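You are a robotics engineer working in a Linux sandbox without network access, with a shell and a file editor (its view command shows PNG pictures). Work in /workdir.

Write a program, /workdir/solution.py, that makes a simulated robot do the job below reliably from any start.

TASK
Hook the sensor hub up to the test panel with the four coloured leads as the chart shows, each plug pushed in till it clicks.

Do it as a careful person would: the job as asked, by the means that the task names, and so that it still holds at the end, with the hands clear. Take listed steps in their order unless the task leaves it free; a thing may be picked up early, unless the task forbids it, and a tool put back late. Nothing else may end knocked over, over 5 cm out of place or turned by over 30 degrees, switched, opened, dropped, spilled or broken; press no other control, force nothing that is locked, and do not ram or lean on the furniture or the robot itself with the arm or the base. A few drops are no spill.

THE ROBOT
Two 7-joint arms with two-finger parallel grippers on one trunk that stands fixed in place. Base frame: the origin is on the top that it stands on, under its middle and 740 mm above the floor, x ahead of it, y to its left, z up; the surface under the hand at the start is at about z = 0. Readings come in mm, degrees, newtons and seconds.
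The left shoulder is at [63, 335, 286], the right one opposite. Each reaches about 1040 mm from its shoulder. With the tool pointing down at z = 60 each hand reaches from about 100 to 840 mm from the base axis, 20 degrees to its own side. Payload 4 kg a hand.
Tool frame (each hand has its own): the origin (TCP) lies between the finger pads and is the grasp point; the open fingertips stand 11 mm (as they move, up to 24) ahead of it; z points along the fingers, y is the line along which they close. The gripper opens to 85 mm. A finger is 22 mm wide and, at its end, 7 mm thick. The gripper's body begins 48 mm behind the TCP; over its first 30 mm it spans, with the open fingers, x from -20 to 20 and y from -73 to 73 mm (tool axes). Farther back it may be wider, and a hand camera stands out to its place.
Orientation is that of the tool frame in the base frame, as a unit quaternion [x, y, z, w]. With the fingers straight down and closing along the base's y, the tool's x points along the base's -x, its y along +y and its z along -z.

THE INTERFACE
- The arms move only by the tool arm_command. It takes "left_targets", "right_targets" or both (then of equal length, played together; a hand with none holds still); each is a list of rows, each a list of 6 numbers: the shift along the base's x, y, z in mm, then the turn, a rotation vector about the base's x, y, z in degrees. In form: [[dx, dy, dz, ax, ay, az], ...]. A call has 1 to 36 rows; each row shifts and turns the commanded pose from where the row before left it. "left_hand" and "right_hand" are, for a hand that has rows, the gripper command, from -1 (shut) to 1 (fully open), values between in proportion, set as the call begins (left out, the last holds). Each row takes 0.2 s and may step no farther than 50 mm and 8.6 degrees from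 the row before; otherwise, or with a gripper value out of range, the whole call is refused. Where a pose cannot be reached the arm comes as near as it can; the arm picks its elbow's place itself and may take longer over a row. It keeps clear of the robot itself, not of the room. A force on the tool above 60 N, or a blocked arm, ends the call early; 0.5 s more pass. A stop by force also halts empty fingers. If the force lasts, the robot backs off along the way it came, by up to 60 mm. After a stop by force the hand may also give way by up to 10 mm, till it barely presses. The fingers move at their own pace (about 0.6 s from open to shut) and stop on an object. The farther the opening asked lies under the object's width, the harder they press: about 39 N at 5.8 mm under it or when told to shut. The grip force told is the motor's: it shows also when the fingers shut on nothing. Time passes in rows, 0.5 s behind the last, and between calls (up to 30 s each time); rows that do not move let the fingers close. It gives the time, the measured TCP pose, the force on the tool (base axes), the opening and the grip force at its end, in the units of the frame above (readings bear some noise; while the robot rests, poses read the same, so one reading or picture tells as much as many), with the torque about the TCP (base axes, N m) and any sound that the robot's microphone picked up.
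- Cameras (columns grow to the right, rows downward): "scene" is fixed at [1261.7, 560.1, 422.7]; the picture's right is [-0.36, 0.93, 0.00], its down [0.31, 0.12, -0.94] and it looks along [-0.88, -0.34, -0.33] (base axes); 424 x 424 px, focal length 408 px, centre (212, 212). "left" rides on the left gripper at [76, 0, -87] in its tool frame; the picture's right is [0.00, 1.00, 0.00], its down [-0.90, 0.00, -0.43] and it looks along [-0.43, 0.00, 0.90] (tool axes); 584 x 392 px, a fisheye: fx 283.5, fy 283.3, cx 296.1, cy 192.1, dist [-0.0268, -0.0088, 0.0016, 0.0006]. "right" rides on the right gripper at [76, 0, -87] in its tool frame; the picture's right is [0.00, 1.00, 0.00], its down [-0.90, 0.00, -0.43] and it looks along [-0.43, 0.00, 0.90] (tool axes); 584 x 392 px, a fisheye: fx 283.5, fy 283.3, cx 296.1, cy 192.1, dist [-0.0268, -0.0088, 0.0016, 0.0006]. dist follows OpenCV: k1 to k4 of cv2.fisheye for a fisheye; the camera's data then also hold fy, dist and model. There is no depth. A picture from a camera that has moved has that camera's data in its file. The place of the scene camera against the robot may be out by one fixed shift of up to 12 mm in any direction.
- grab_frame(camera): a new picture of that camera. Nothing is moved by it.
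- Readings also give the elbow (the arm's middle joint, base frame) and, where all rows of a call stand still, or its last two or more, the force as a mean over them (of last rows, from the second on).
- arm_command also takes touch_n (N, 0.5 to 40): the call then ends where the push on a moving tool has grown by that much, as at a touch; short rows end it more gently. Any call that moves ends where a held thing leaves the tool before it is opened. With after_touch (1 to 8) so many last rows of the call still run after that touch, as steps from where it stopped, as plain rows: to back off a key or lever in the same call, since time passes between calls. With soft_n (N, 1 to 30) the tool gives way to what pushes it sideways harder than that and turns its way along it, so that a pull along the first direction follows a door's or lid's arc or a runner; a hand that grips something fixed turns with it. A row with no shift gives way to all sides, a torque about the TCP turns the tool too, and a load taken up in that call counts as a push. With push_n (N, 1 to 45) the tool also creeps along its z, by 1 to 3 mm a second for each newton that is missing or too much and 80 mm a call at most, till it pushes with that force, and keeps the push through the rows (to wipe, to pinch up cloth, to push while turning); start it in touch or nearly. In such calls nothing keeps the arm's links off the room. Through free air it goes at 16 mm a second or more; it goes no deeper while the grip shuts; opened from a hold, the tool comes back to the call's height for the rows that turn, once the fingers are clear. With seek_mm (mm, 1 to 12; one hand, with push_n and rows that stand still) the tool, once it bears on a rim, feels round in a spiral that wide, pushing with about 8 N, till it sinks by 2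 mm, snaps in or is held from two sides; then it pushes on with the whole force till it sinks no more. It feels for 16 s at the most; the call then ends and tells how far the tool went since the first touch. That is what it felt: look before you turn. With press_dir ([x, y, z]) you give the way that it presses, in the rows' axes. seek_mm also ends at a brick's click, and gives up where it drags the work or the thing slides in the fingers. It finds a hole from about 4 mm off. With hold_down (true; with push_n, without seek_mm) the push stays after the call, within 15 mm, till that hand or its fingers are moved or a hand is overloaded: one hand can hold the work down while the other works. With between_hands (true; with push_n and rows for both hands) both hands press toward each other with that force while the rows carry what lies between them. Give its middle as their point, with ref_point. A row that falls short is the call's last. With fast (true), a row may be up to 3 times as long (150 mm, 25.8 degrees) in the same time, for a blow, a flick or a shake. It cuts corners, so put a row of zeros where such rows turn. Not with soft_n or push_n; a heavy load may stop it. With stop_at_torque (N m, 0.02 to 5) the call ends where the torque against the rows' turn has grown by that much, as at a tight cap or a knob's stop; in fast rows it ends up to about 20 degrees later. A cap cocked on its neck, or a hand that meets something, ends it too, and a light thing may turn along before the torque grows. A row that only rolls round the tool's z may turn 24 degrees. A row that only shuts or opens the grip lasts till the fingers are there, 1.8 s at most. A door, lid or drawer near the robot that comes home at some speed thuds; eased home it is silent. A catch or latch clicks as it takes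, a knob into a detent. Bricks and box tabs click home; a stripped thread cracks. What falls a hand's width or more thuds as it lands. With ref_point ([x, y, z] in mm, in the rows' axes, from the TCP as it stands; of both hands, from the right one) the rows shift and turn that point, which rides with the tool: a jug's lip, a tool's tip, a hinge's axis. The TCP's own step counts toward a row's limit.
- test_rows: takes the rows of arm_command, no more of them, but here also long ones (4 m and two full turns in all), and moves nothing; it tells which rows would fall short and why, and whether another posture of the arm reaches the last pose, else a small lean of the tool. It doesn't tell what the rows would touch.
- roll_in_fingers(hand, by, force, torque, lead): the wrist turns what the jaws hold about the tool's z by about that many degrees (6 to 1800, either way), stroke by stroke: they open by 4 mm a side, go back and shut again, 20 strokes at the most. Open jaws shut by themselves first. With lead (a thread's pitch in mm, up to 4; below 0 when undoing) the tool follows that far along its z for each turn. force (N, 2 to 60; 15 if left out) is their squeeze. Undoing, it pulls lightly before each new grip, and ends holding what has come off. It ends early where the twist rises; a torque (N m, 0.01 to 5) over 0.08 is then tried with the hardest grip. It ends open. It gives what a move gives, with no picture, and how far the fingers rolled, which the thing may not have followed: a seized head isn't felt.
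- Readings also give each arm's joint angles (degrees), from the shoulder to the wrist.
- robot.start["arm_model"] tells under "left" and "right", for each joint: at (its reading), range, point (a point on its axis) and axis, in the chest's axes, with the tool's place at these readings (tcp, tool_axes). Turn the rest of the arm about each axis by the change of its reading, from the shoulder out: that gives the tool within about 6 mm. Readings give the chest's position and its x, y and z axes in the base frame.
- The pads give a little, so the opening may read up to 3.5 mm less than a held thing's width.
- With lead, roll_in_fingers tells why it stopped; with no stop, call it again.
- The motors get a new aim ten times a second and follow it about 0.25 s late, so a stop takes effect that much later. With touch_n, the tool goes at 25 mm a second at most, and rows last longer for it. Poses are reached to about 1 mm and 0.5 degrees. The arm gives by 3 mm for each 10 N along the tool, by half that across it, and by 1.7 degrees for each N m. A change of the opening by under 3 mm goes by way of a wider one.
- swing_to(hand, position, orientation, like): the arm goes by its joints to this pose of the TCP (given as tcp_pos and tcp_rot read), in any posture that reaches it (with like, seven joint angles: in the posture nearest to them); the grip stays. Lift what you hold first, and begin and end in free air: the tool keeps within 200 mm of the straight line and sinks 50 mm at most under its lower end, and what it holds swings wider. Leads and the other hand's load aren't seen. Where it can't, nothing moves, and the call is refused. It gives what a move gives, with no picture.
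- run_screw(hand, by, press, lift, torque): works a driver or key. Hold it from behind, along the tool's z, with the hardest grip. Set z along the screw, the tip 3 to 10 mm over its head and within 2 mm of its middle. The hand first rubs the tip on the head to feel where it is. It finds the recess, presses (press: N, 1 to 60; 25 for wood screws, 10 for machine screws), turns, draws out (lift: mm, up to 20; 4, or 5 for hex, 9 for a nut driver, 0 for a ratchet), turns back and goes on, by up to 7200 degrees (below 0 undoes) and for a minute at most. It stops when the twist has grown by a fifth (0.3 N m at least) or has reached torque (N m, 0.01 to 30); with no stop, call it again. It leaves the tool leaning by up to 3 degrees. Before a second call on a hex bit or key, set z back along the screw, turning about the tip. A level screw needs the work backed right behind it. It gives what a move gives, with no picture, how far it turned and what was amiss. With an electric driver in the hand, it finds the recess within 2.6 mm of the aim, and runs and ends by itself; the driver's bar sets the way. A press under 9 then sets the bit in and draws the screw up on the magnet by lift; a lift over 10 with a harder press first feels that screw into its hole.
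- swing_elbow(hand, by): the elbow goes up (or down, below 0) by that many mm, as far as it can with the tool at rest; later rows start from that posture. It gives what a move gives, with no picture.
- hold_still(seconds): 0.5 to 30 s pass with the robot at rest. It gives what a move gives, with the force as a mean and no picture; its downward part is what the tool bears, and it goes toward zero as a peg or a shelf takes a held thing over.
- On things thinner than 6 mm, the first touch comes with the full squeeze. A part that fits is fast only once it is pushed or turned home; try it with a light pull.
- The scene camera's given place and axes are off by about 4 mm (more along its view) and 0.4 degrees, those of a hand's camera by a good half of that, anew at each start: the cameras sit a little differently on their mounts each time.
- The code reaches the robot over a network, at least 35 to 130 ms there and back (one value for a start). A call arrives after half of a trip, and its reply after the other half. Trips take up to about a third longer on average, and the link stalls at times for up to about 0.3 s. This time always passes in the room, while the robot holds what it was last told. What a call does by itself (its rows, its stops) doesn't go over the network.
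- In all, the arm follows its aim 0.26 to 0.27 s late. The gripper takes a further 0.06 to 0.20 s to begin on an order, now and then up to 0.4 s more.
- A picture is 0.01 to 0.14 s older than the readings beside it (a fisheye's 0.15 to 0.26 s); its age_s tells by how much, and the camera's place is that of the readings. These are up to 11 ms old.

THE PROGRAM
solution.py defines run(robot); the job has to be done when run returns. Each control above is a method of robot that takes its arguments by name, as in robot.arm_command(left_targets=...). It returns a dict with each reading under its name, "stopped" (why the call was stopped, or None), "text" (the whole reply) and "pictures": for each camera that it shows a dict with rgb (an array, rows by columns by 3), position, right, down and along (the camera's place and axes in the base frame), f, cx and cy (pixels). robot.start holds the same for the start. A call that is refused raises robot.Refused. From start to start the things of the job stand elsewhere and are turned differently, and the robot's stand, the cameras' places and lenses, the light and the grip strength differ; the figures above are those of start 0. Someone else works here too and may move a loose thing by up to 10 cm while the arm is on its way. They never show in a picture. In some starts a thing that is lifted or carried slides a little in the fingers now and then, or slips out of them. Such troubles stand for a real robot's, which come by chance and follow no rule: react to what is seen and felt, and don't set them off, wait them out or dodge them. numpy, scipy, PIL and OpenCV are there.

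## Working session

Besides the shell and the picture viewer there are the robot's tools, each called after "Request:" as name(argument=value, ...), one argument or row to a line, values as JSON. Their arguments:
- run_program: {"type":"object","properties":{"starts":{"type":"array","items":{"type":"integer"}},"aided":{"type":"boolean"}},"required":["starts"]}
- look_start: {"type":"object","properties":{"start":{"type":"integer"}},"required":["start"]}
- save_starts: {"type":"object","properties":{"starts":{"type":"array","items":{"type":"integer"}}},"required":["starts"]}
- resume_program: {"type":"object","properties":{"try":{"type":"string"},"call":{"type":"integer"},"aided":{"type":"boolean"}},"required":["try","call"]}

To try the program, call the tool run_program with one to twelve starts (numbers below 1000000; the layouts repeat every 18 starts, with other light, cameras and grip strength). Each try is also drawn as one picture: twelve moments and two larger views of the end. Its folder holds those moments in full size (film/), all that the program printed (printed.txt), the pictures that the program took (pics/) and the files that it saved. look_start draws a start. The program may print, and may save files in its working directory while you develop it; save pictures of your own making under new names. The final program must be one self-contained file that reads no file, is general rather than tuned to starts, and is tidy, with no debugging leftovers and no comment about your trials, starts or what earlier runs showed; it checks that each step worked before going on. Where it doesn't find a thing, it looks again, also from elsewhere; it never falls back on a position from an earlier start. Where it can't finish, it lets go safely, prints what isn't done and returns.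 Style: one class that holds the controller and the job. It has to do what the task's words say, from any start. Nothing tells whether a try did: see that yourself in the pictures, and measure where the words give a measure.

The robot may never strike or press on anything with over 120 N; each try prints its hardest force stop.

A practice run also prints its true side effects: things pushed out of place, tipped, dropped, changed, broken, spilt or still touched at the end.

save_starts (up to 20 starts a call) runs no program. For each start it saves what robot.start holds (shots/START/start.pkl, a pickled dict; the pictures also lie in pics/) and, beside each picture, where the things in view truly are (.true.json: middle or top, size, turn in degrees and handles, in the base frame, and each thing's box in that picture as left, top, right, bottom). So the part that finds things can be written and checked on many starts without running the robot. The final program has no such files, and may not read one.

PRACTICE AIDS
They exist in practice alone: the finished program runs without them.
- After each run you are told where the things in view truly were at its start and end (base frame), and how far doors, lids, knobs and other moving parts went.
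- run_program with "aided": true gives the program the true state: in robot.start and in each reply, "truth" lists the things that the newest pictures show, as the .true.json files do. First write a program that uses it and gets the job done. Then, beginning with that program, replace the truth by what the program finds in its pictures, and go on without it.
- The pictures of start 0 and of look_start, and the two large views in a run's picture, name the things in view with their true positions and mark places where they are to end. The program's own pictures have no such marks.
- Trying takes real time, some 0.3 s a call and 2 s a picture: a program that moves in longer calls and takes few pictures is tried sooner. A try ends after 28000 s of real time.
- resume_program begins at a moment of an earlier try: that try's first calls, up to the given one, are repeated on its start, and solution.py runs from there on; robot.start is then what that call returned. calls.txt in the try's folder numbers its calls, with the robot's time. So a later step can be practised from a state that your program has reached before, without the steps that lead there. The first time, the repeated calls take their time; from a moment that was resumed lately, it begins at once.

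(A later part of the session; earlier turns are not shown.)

Request:
run_program(
  starts=[900004,900008,900003,900013,900014,900016,900017,900011,700027,700025,500026,500021],
  aided=true,
)

```text
start 900004: the program ran to its end; ended at 695 s after 327 calls; force stops 0; side effects: none; picture: runs/018_start900004/film.png
truly, at the start (base frame, mm): green lead middle [344.0, -482.0, 3.0]; green plug middle [138.0, -301.0, 8.0], turned 52.0 degrees; green plug middle [547.0, -665.0, 8.0], turned 53.0 degrees; yellow lead middle [224.0, -298.0, 3.0]; yellow plug middle [4.0, -123.0, 8.0], turned 56.0 degrees; yellow plug middle [444.0, -471.0, 8.0], turned 62.0 degrees; purple lead middle [282.0, -221.0, 4.0]; purple plug middle [77.0, -39.0, 8.0], turned -148.0 degrees; purple plug middle [494.0, -393.0, 8.0], turned -35.0 degrees; orange lead middle [387.0, -300.0, 3.0]; orange plug middle [216.0, -79.0, 8.0], turned 56.0 degrees; orange plug middle [559.0, -521.0, 8.0], turned 158.0 degrees; hook-up chart middle [596.0, -111.0, 133.0], turned -37.0 degrees
truly, at the end (base frame, mm): green lead middle [335.0, -371.0, 25.0]; green plug middle [318.0, -174.0, 52.0], turned -47.0 degrees; green plug middle [529.0, -382.0, 51.0], turned -49.0 degrees; yellow lead middle [287.0, -311.0, 20.0]; yellow plug middle [254.0, -108.0, 52.0], turned -43.0 degrees; yellow plug middle [496.0, -350.0, 51.0], turned -150.0 degrees; purple lead middle [290.0, -295.0, 24.0]; purple plug middle [351.0, -205.0, 52.0], turned -46.0 degrees; purple plug middle [464.0, -317.0, 51.0], turned -46.0 degrees; orange lead middle [324.0, -312.0, 28.0]; orange plug middle [287.0, -140.0, 51.0], turned 137.0 degrees; orange plug middle [431.0, -285.0, 52.0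], turned 135.0 degrees
faces fit by 0.85 and 0.90
box 0: [ 314.2 -145.8   52. ], heading 45.3, fit 0.87
box 1: [ 491.1 -323.    52. ], heading 45.5, fit 0.86
from the left, the hub takes yellow orange green purple and the panel orange purple yellow green
purple clicked into the panel
yellow clicked into the panel
green clicked into the hub
orange clicked into the hub
orange clicked into the panel
yellow clicked into the hub
green clicked into the panel
purple clicked into the hub
done: all four leads are plugged in at both ends

start 900008: the program ran to its end; ended at 647 s after 326 calls; force stops 0; side effects: none; picture: runs/018_start900008/film.png
truly, at the start (base frame, mm): green lead middle [538.0, 39.0, 3.0]; green plug middle [367.0, -176.0, 8.0], turned 145.0 degrees; green plug middle [711.0, 251.0, 8.0], turned 146.0 degrees; yellow lead middle [561.0, 126.0, 3.0]; yellow plug middle [359.0, -68.0, 8.0], turned 138.0 degrees; yellow plug middle [762.0, 321.0, 8.0], turned 144.0 degrees; purple lead middle [519.0, 256.0, 3.0]; purple plug middle [343.0, 46.0, 8.0], turned -149.0 degrees; purple plug middle [696.0, 465.0, 8.0], turned 165.0 degrees; orange lead middle [364.0, 210.0, 3.0]; orange plug middle [153.0, 25.0, 8.0], turned 136.0 degrees; orange plug middle [573.0, 396.0, 8.0], turned 142.0 degrees; hook-up chart middle [307.0, 497.0, 133.0], turned 38.0 degrees
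truly, at the end (base frame, mm): green lead middle [485.0, 179.0, 23.0]; green plug middle [314.0, 178.0, 51.0], turned 65.0 degrees; green plug middle [523.0, 386.0, 52.0], turned -149.0 degrees; yellow lead middle [461.0, 162.0, 22.0]; yellow plug middle [249.0, 113.0, 52.0], turned 154.0 degrees; yellow plug middle [491.0, 355.0, 51.0], turned -88.0 degrees; purple lead middle [502.0, 231.0, 30.0]; purple plug middle [347.0, 210.0, 51.0], turned 138.0 degrees; purple plug middle [458.0, 322.0, 52.0], turned 42.0 degrees; orange lead middle [437.0, 182.0, 22.0]; orange plug middle [282.0, 145.0, 51.0], turned 100.0 degrees; orange plug middle [426.0, 290.0, 51.0], turned -7.0 degrees; hook-up chart middle [307.0, 497.0, 133.0], turned 38.0 degrees
faces fit by 0.85 and 0.86
box 0: [287.3 172.3  52. ], heading 135.2, fit 0.89
box 1: [464.5 348.7  52. ], heading 135.1, fit 0.87
from the left, the hub takes yellow orange green purple and the panel orange purple yellow green
purple clicked into the hub
yellow clicked into the hub
green clicked into the panel
orange clicked into the hub
green clicked into the hub
orange clicked into the panel
yellow clicked into the panel
purple clicked into the panel
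done: all four leads are plugged in at both ends

start 900003: the program ran to its end; ended at 1133 s after 527 calls; force stops 0; side effects: none; picture: runs/018_start900003/film.png
truly, at the start (base frame, mm): green lead middle [378.0, -421.0, 3.0]; green plug middle [199.0, -214.0, 8.0], turned 44.0 degrees; green plug middle [556.0, -630.0, 8.0], turned 45.0 degrees; yellow lead middle [285.0, -391.0, 3.0]; yellow plug middle [92.0, -188.0, 8.0], turned 48.0 degrees; yellow plug middle [480.0, -592.0, 8.0], turned 54.0 degrees; purple lead middle [449.0, -321.0, 3.0]; purple plug middle [264.0, -119.0, 8.0], turned 114.0 degrees; purple plug middle [632.0, -525.0, 8.0], turned 67.0 degrees; orange lead middle [375.0, -288.0, 3.0]; orange plug middle [189.0, -80.0, 8.0], turned 46.0 degrees; orange plug middle [563.0, -496.0, 8.0], turned 52.0 degrees; hook-up chart middle [540.0, -81.0, 133.0], turned -45.0 degrees
truly, at the end (base frame, mm): green lead middle [372.0, -376.0, 20.0]; green plug middle [320.0, -173.0, 52.0], turned 73.0 degrees; green plug middle [529.0, -382.0, 51.0], turned -153.0 degrees; yellow lead middle [284.0, -305.0, 21.0]; yellow plug middle [255.0, -108.0, 52.0], turned -40.0 degrees; yellow plug middle [496.0, -350.0, 51.0], turned -49.0 degrees; purple lead middle [353.0, -383.0, 28.0]; purple plug middle [352.0, -206.0, 52.0], turned -42.0 degrees; purple plug middle [464.0, -317.0, 52.0], turned -47.0 degrees; orange lead middle [331.0, -304.0, 19.0]; orange plug middle [287.0, -140.0, 52.0], turned 125.0 degrees; orange plug middle [431.0, -285.0, 51.0], turned -49.0 degrees
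faces fit by 0.87 and 0.91
box 0: [ 313.9 -146.1   52. ], heading 44.9, fit 0.90
box 1: [ 491.4 -322.6   52. ], heading 45.5, fit 0.85
from the left, the hub takes yellow orange green purple and the panel orange purple yellow green
green clicked into the hub
orange clicked into the hub
yellow clicked into the hub
yellow clicked into the panel
orange clicked into the panel
green clicked into the panel
purple clicked into the hub
purple clicked into the panel
done: all four leads are plugged in at both ends

start 900013: the program ran to its end; ended at 695 s after 347 calls; force stops 0; side effects: none; picture: runs/018_start900013/film.png
truly, at the start (base frame, mm): green lead middle [337.0, 410.0, 3.0]; green plug middle [497.0, 632.0, 8.0], turned -22.0 degrees; green plug middle [172.0, 191.0, 8.0], turned 3.0 degrees; yellow lead middle [157.0, 324.0, 3.0]; yellow plug middle [316.0, 555.0, 8.0], turned -30.0 degrees; yellow plug middle [0.0, 92.0, 8.0], turned -24.0 degrees; purple lead middle [263.0, 267.0, 3.0]; purple plug middle [441.0, 475.0, 8.0], turned 34.0 degrees; purple plug middle [84.0, 60.0, 8.0], turned -15.0 degrees; orange lead middle [391.0, 301.0, 3.0]; orange plug middle [577.0, 510.0, 8.0], turned -37.0 degrees; orange plug middle [205.0, 92.0, 8.0], turned -31.0 degrees; hook-up chart middle [604.0, 94.0, 133.0], turned -141.0 degrees
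truly, at the end (base frame, mm): green lead middle [300.0, 315.0, 24.0]; green plug middle [464.0, 317.0, 52.0], turned -136.0 degrees; green plug middle [254.0, 109.0, 52.0], turned 163.0 degrees; yellow lead middle [319.0, 321.0, 22.0]; yellow plug middle [528.0, 382.0, 52.0], turned -42.0 degrees; yellow plug middle [287.0, 140.0, 51.0], turned -138.0 degrees; purple lead middle [270.0, 287.0, 26.0]; purple plug middle [431.0, 285.0, 51.0], turned -80.0 degrees; purple plug middle [319.0, 173.0, 51.0], turned 51.0 degrees; orange lead middle [364.0, 308.0, 18.0]; orange plug middle [496.0, 350.0, 53.0], turned -136.0 degrees; orange plug middle [352.0, 205.0, 52.0], turned -135.0 degrees
faces fit by 0.88 and 0.85
box 0: [491.  322.4  52. ], heading -45.4, fit 0.88
box 1: [314.1 146.   52. ], heading -45.5, fit 0.91
from the left, the hub takes yellow orange green purple and the panel orange purple yellow green
purple clicked into the hub
green clicked into the panel
yellow clicked into the hub
orange clicked into the hub
orange clicked into the panel
green clicked into the hub
yellow clicked into the panel
purple clicked into the panel
done: all four leads are plugged in at both ends

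start 900014: the program ran to its end; ended at 588 s after 304 calls; force stops 0; side effects: none; picture: runs/018_start900014/film.png
truly, at the start (base frame, mm): green lead middle [201.0, -329.0, 5.0]; green plug middle [53.0, -100.0, 8.0], turned 33.0 degrees; green plug middle [347.0, -558.0, 8.0], turned -144.0 degrees; yellow lead middle [205.0, -297.0, 6.0]; yellow plug middle [0.0, -125.0, 8.0], turned -152.0 degrees; yellow plug middle [438.0, -445.0, 8.0], turned 45.0 degrees; purple lead middle [378.0, -287.0, 3.0]; purple plug middle [174.0, -104.0, 8.0], turned 101.0 degrees; purple plug middle [581.0, -471.0, 8.0], turned 66.0 degrees; orange lead middle [416.0, -378.0, 3.0]; orange plug middle [216.0, -181.0, 8.0], turned 49.0 degrees; orange plug middle [616.0, -574.0, 8.0], turned 55.0 degrees; hook-up chart middle [624.0, -160.0, 133.0], turned -53.0 degrees
truly, at the end (base frame, mm): green lead middle [321.0, -329.0, 25.0]; green plug middle [319.0, -173.0, 51.0], turned -36.0 degrees; green plug middle [528.0, -382.0, 52.0], turned -120.0 degrees; yellow lead middle [287.0, -312.0, 21.0]; yellow plug middle [254.0, -107.0, 51.0], turned -42.0 degrees; yellow plug middle [496.0, -349.0, 51.0], turned -146.0 degrees; purple lead middle [367.0, -302.0, 21.0]; purple plug middle [352.0, -205.0, 52.0], turned 62.0 degrees; purple plug middle [463.0, -318.0, 52.0], turned -44.0 degrees; orange lead middle [339.0, -319.0, 27.0]; orange plug middle [287.0, -140.0, 51.0], turned 57.0 degrees; orange plug middle [430.0, -285.0, 51.0], turned -50.0 degrees
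faces fit by 0.85 and 0.91
box 0: [ 314.2 -145.7   52. ], heading 45.6, fit 0.88
box 1: [ 491.7 -322.3   52. ], heading 45.4, fit 0.83
from the left, the hub takes yellow orange green purple and the panel orange purple yellow green
orange clicked into the hub
yellow clicked into the panel
purple clicked into the hub
green clicked into the panel
purple clicked into the panel
green clicked into the hub
orange clicked into the panel
yellow clicked into the hub
done: all four leads are plugged in at both ends

start 900016: the program ran to its end; ended at 1098 s after 500 calls; force stops 0; side effects: none; picture: runs/018_start900016/film.png
truly, at the start (base frame, mm): green lead middle [288.0, -463.0, 3.0]; green plug middle [103.0, -261.0, 8.0], turned 46.0 degrees; green plug middle [471.0, -667.0, 8.0], turned 46.0 degrees; yellow lead middle [401.0, -362.0, 3.0]; yellow plug middle [181.0, -190.0, 8.0], turned 53.0 degrees; yellow plug middle [625.0, -530.0, 8.0], turned 52.0 degrees; purple lead middle [242.0, -274.0, 3.0]; purple plug middle [44.0, -85.0, 8.0], turned 98.0 degrees; purple plug middle [438.0, -465.0, 8.0], turned 63.0 degrees; orange lead middle [426.0, -357.0, 4.0]; orange plug middle [263.0, -131.0, 8.0], turned 37.0 degrees; orange plug middle [591.0, -578.0, 8.0], turned -127.0 degrees; hook-up chart middle [484.0, -27.0, 133.0], turned -41.0 degrees
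truly, at the end (base frame, mm): green lead middle [329.0, -360.0, 25.0]; green plug middle [320.0, -173.0, 52.0], turned -46.0 degrees; green plug middle [528.0, -382.0, 51.0], turned -47.0 degrees; yellow lead middle [308.0, -317.0, 21.0]; yellow plug middle [254.0, -108.0, 51.0], turned -1.0 degrees; yellow plug middle [496.0, -350.0, 51.0], turned -53.0 degrees; purple lead middle [291.0, -290.0, 25.0]; purple plug middle [352.0, -205.0, 52.0], turned -38.0 degrees; purple plug middle [464.0, -317.0, 51.0], turned -152.0 degrees; orange lead middle [283.0, -305.0, 20.0]; orange plug middle [287.0, -140.0, 51.0], turned -45.0 degrees; orange plug middle [432.0, -285.0, 52.0], turned -44.0 degrees
faces fit by 0.84 and 0.90
box 0: [ 314.2 -145.8   52. ], heading 45.6, fit 0.91
box 1: [ 491.1 -323.    52. ], heading 45.5, fit 0.83
from the left, the hub takes yellow orange green purple and the panel orange purple yellow green
purple clicked into the panel
yellow clicked into the hub
orange clicked into the hub
yellow clicked into the panel
orange clicked into the panel
purple clicked into the hub
green clicked into the panel
green clicked into the hub
done: all four leads are plugged in at both ends

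start 900017: the program ran to its end; ended at 626 s after 316 calls; force stops 0; side effects: none; picture: runs/018_start900017/film.png
truly, at the start (base frame, mm): green lead middle [595.0, 68.0, 3.0]; green plug middle [406.0, -130.0, 8.0], turned 140.0 degrees; green plug middle [786.0, 265.0, 8.0], turned 141.0 degrees; yellow lead middle [605.0, 165.0, 3.0]; yellow plug middle [377.0, 3.0, 8.0], turned 130.0 degrees; yellow plug middle [833.0, 328.0, 8.0], turned 136.0 degrees; purple lead middle [495.0, 142.0, 3.0]; purple plug middle [293.0, -44.0, 8.0], turned -156.0 degrees; purple plug middle [698.0, 326.0, 8.0], turned 158.0 degrees; orange lead middle [515.0, 304.0, 3.0]; orange plug middle [297.0, 128.0, 8.0], turned 134.0 degrees; orange plug middle [731.0, 482.0, 8.0], turned 139.0 degrees; hook-up chart middle [314.0, 493.0, 133.0], turned 37.0 degrees
truly, at the end (base frame, mm): green lead middle [504.0, 190.0, 24.0]; green plug middle [314.0, 178.0, 51.0], turned -139.0 degrees; green plug middle [524.0, 387.0, 51.0], turned -131.0 degrees; yellow lead middle [450.0, 141.0, 24.0]; yellow plug middle [250.0, 112.0, 51.0], turned 177.0 degrees; yellow plug middle [491.0, 355.0, 51.0], turned -88.0 degrees; purple lead middle [488.0, 164.0, 21.0]; purple plug middle [347.0, 210.0, 51.0], turned 111.0 degrees; purple plug middle [459.0, 322.0, 51.0], turned -89.0 degrees; orange lead middle [453.0, 170.0, 24.0]; orange plug middle [282.0, 146.0, 52.0], turned 47.0 degrees; orange plug middle [426.0, 290.0, 52.0], turned 46.0 degrees; hook-up chart middle [314.0, 493.0, 133.0], turned 37.0 degrees
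faces fit by 0.88 and 0.87
box 0: [287.6 171.9  52. ], heading 135.4, fit 0.89
box 1: [464.  348.8  52. ], heading 135.4, fit 0.89
from the left, the hub takes yellow orange green purple and the panel orange purple yellow green
orange clicked into the hub
yellow clicked into the hub
purple clicked into the hub
purple clicked into the panel
green clicked into the hub
yellow clicked into the panel
orange clicked into the panel
green clicked into the panel
done: all four leads are plugged in at both ends

start 900011: the program ran to its end; ended at 806 s after 386 calls; force stops 0; side effects: none; picture: runs/018_start900011/film.png
truly, at the start (base frame, mm): green lead middle [186.0, -337.0, 3.0]; green plug middle [32.0, -111.0, 8.0], turned 37.0 degrees; green plug middle [338.0, -565.0, 8.0], turned 34.0 degrees; yellow lead middle [298.0, -438.0, 4.0]; yellow plug middle [108.0, -232.0, 9.0], turned -45.0 degrees; yellow plug middle [489.0, -642.0, 8.0], turned 40.0 degrees; purple lead middle [298.0, -234.0, 3.0]; purple plug middle [155.0, 0.0, 8.0], turned 167.0 degrees; purple plug middle [434.0, -473.0, 8.0], turned 48.0 degrees; orange lead middle [380.0, -375.0, 5.0]; orange plug middle [179.0, -194.0, 8.0], turned 37.0 degrees; orange plug middle [587.0, -549.0, 8.0], turned 34.0 degrees; hook-up chart middle [567.0, -96.0, 133.0], turned -41.0 degrees
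truly, at the end (base frame, mm): green lead middle [323.0, -349.0, 25.0]; green plug middle [319.0, -172.0, 52.0], turned -43.0 degrees; green plug middle [528.0, -382.0, 51.0], turned -172.0 degrees; yellow lead middle [299.0, -321.0, 23.0]; yellow plug middle [255.0, -108.0, 52.0], turned 135.0 degrees; yellow plug middle [496.0, -349.0, 51.0], turned 145.0 degrees; purple lead middle [313.0, -294.0, 23.0]; purple plug middle [351.0, -206.0, 51.0], turned -41.0 degrees; purple plug middle [464.0, -317.0, 51.0], turned -90.0 degrees; orange lead middle [329.0, -313.0, 24.0]; orange plug middle [287.0, -140.0, 52.0], turned -10.0 degrees; orange plug middle [431.0, -285.0, 52.0], turned -50.0 degrees
faces fit by 0.88 and 0.88
box 0: [ 314.2 -145.5   52. ], heading 45.6, fit 0.88
box 1: [ 490.5 -322.8   52. ], heading 45.3, fit 0.87
from the left, the hub takes yellow orange green purple and the panel orange purple yellow green
orange clicked into the hub
purple clicked into the panel
green clicked into the panel
yellow clicked into the hub
yellow clicked into the panel
green clicked into the hub
purple clicked into the hub
orange clicked into the panel
done: all four leads are plugged in at both ends

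start 700027: the program ran to its end; ended at 640 s after 320 calls; force stops 0; side effects: none; picture: runs/018_start700027/film.png
truly, at the start (base frame, mm): green lead middle [245.0, -284.0, 3.0]; green plug middle [74.0, -70.0, 8.0], turned 42.0 degrees; green plug middle [413.0, -500.0, 8.0], turned 43.0 degrees; yellow lead middle [207.0, -385.0, 3.0]; yellow plug middle [37.0, -163.0, 8.0], turned 42.0 degrees; yellow plug middle [378.0, -607.0, 8.0], turned 48.0 degrees; purple lead middle [461.0, -346.0, 3.0]; purple plug middle [259.0, -160.0, 8.0], turned 119.0 degrees; purple plug middle [661.0, -533.0, 8.0], turned 72.0 degrees; orange lead middle [345.0, -329.0, 3.0]; orange plug middle [178.0, -104.0, 8.0], turned 41.0 degrees; orange plug middle [513.0, -553.0, 8.0], turned 47.0 degrees; hook-up chart middle [612.0, -127.0, 133.0], turned -55.0 degrees
truly, at the end (base frame, mm): green lead middle [326.0, -350.0, 20.0]; green plug middle [319.0, -173.0, 51.0], turned -30.0 degrees; green plug middle [528.0, -382.0, 51.0], turned 170.0 degrees; yellow lead middle [290.0, -317.0, 23.0]; yellow plug middle [255.0, -108.0, 51.0], turned -38.0 degrees; yellow plug middle [496.0, -349.0, 51.0], turned -146.0 degrees; purple lead middle [367.0, -357.0, 27.0]; purple plug middle [352.0, -205.0, 52.0], turned 131.0 degrees; purple plug middle [464.0, -317.0, 52.0], turned 165.0 degrees; orange lead middle [308.0, -324.0, 22.0]; orange plug middle [287.0, -140.0, 52.0], turned 130.0 degrees; orange plug middle [431.0, -285.0, 51.0], turned 171.0 degrees
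faces fit by 0.85 and 0.87
box 0: [ 314.2 -146.5   52. ], heading 45.9, fit 0.93
box 1: [ 490.6 -322.2   52. ], heading 45.0, fit 0.85
from the left, the hub takes yellow orange green purple and the panel orange purple yellow green
purple clicked into the hub
green clicked into the panel
orange clicked into the hub
green clicked into the hub
orange clicked into the panel
yellow clicked into the panel
yellow clicked into the hub
purple clicked into the panel
done: all four leads are plugged in at both ends

start 700025: the program ran to its end; ended at 835 s after 398 calls; force stops 0; side effects: none; picture: runs/018_start700025/film.png
truly, at the start (base frame, mm): green lead middle [221.0, 323.0, 4.0]; green plug middle [447.0, 475.0, 8.0], turned -55.0 degrees; green plug middle [-15.0, 184.0, 8.0], turned 123.0 degrees; yellow lead middle [354.0, 430.0, 5.0]; yellow plug middle [566.0, 612.0, 8.0], turned 105.0 degrees; yellow plug middle [141.0, 247.0, 8.0], turned -135.0 degrees; purple lead middle [307.0, 368.0, 4.0]; purple plug middle [492.0, 569.0, 8.0], turned -128.0 degrees; purple plug middle [124.0, 164.0, 8.0], turned -39.0 degrees; orange lead middle [355.0, 290.0, 3.0]; orange plug middle [570.0, 469.0, 8.0], turned -46.0 degrees; orange plug middle [140.0, 110.0, 8.0], turned -40.0 degrees; hook-up chart middle [586.0, 66.0, 133.0], turned -137.0 degrees
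truly, at the end (base frame, mm): green lead middle [264.0, 294.0, 22.0]; green plug middle [463.0, 317.0, 51.0], turned -130.0 degrees; green plug middle [255.0, 107.0, 52.0], turned -135.0 degrees; yellow lead middle [326.0, 331.0, 28.0]; yellow plug middle [528.0, 382.0, 52.0], turned -133.0 degrees; yellow plug middle [287.0, 140.0, 52.0], turned -156.0 degrees; purple lead middle [322.0, 314.0, 19.0]; purple plug middle [431.0, 285.0, 53.0], turned 161.0 degrees; purple plug middle [320.0, 173.0, 52.0], turned 147.0 degrees; orange lead middle [344.0, 294.0, 31.0]; orange plug middle [496.0, 349.0, 52.0], turned -135.0 degrees; orange plug middle [352.0, 205.0, 53.0], turned -56.0 degrees
faces fit by 0.85 and 0.81
box 0: [491.  322.7  52. ], heading -45.4, fit 0.91
box 1: [313.8 145.9  52. ], heading -45.1, fit 0.91
from the left, the hub takes yellow orange green purple and the panel orange purple yellow green
yellow clicked into the panel
purple clicked into the panel
orange clicked into the panel
orange clicked into the hub
purple clicked into the hub
yellow clicked into the hub
green clicked into the panel
green clicked into the hub
done: all four leads are plugged in at both ends

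start 500026: the program ran to its end; ended at 1156 s after 524 calls; force stops 0; side effects: none; picture: runs/018_start500026/film.png
truly, at the start (base frame, mm): green lead middle [344.0, -482.0, 3.0]; green plug middle [138.0, -301.0, 8.0], turned 52.0 degrees; green plug middle [548.0, -665.0, 8.0], turned 53.0 degrees; yellow lead middle [224.0, -297.0, 3.0]; yellow plug middle [4.0, -123.0, 8.0], turned 56.0 degrees; yellow plug middle [444.0, -471.0, 8.0], turned 62.0 degrees; purple lead middle [282.0, -221.0, 4.0]; purple plug middle [77.0, -39.0, 8.0], turned -148.0 degrees; purple plug middle [494.0, -392.0, 8.0], turned -34.0 degrees; orange lead middle [387.0, -300.0, 3.0]; orange plug middle [216.0, -79.0, 8.0], turned 56.0 degrees; orange plug middle [559.0, -521.0, 8.0], turned 158.0 degrees; hook-up chart middle [596.0, -111.0, 133.0], turned -37.0 degrees
truly, at the end (base frame, mm): green lead middle [337.0, -370.0, 23.0]; green plug middle [320.0, -173.0, 52.0], turned -47.0 degrees; green plug middle [529.0, -382.0, 51.0], turned -177.0 degrees; yellow lead middle [291.0, -301.0, 24.0]; yellow plug middle [254.0, -109.0, 52.0], turned -42.0 degrees; yellow plug middle [496.0, -349.0, 51.0], turned 170.0 degrees; purple lead middle [302.0, -284.0, 31.0]; purple plug middle [352.0, -205.0, 51.0], turned 130.0 degrees; purple plug middle [464.0, -317.0, 52.0], turned 135.0 degrees; orange lead middle [313.0, -292.0, 24.0]; orange plug middle [287.0, -140.0, 52.0], turned -45.0 degrees; orange plug middle [431.0, -285.0, 52.0], turned -38.0 degrees
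faces fit by 0.87 and 0.87
box 0: [ 315.  -145.6   52. ], heading 45.9, fit 0.90
box 1: [ 490.4 -322.8   52. ], heading 45.0, fit 0.87
from the left, the hub takes yellow orange green purple and the panel orange purple yellow green
yellow clicked into the panel
green clicked into the hub
orange clicked into the hub
orange clicked into the panel
purple clicked into the panel
yellow clicked into the hub
green clicked into the panel
purple clicked into the hub
done: all four leads are plugged in at both ends

start 500021: the program ran to its end; ended at 616 s after 325 calls; force stops 0; side effects: none; picture: runs/018_start500021/film.png
truly, at the start (base frame, mm): green lead middle [595.0, 68.0, 3.0]; green plug middle [406.0, -130.0, 8.0], turned 140.0 degrees; green plug middle [786.0, 264.0, 8.0], turned 141.0 degrees; yellow lead middle [605.0, 165.0, 3.0]; yellow plug middle [377.0, 3.0, 8.0], turned 130.0 degrees; yellow plug middle [833.0, 328.0, 8.0], turned 136.0 degrees; purple lead middle [495.0, 142.0, 3.0]; purple plug middle [293.0, -44.0, 8.0], turned -156.0 degrees; purple plug middle [698.0, 326.0, 8.0], turned 158.0 degrees; orange lead middle [515.0, 304.0, 3.0]; orange plug middle [297.0, 127.0, 8.0], turned 134.0 degrees; orange plug middle [731.0, 482.0, 8.0], turned 139.0 degrees; hook-up chart middle [314.0, 493.0, 133.0], turned 37.0 degrees
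truly, at the end (base frame, mm): green lead middle [501.0, 188.0, 29.0]; green plug middle [314.0, 178.0, 51.0], turned 78.0 degrees; green plug middle [523.0, 387.0, 52.0], turned -120.0 degrees; yellow lead middle [457.0, 148.0, 25.0]; yellow plug middle [249.0, 113.0, 51.0], turned 165.0 degrees; yellow plug middle [491.0, 355.0, 51.0], turned -52.0 degrees; purple lead middle [487.0, 166.0, 23.0]; purple plug middle [347.0, 210.0, 51.0], turned 179.0 degrees; purple plug middle [458.0, 322.0, 52.0], turned 46.0 degrees; orange lead middle [461.0, 184.0, 27.0]; orange plug middle [282.0, 146.0, 52.0], turned 47.0 degrees; orange plug middle [426.0, 290.0, 51.0], turned 42.0 degrees; hook-up chart middle [314.0, 493.0, 133.0], turned 37.0 degrees
faces fit by 0.84 and 0.86
box 0: [287.4 172.3  52. ], heading 135.1, fit 0.89
box 1: [464.5 348.9  52. ], heading 135.1, fit 0.88
from the left, the hub takes yellow orange green purple and the panel orange purple yellow green
orange clicked into the hub
yellow clicked into the hub
purple clicked into the hub
purple clicked into the panel
green clicked into the panel
green clicked into the hub
yellow clicked into the panel
orange clicked into the panel
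done: all four leads are plugged in at both ends
```

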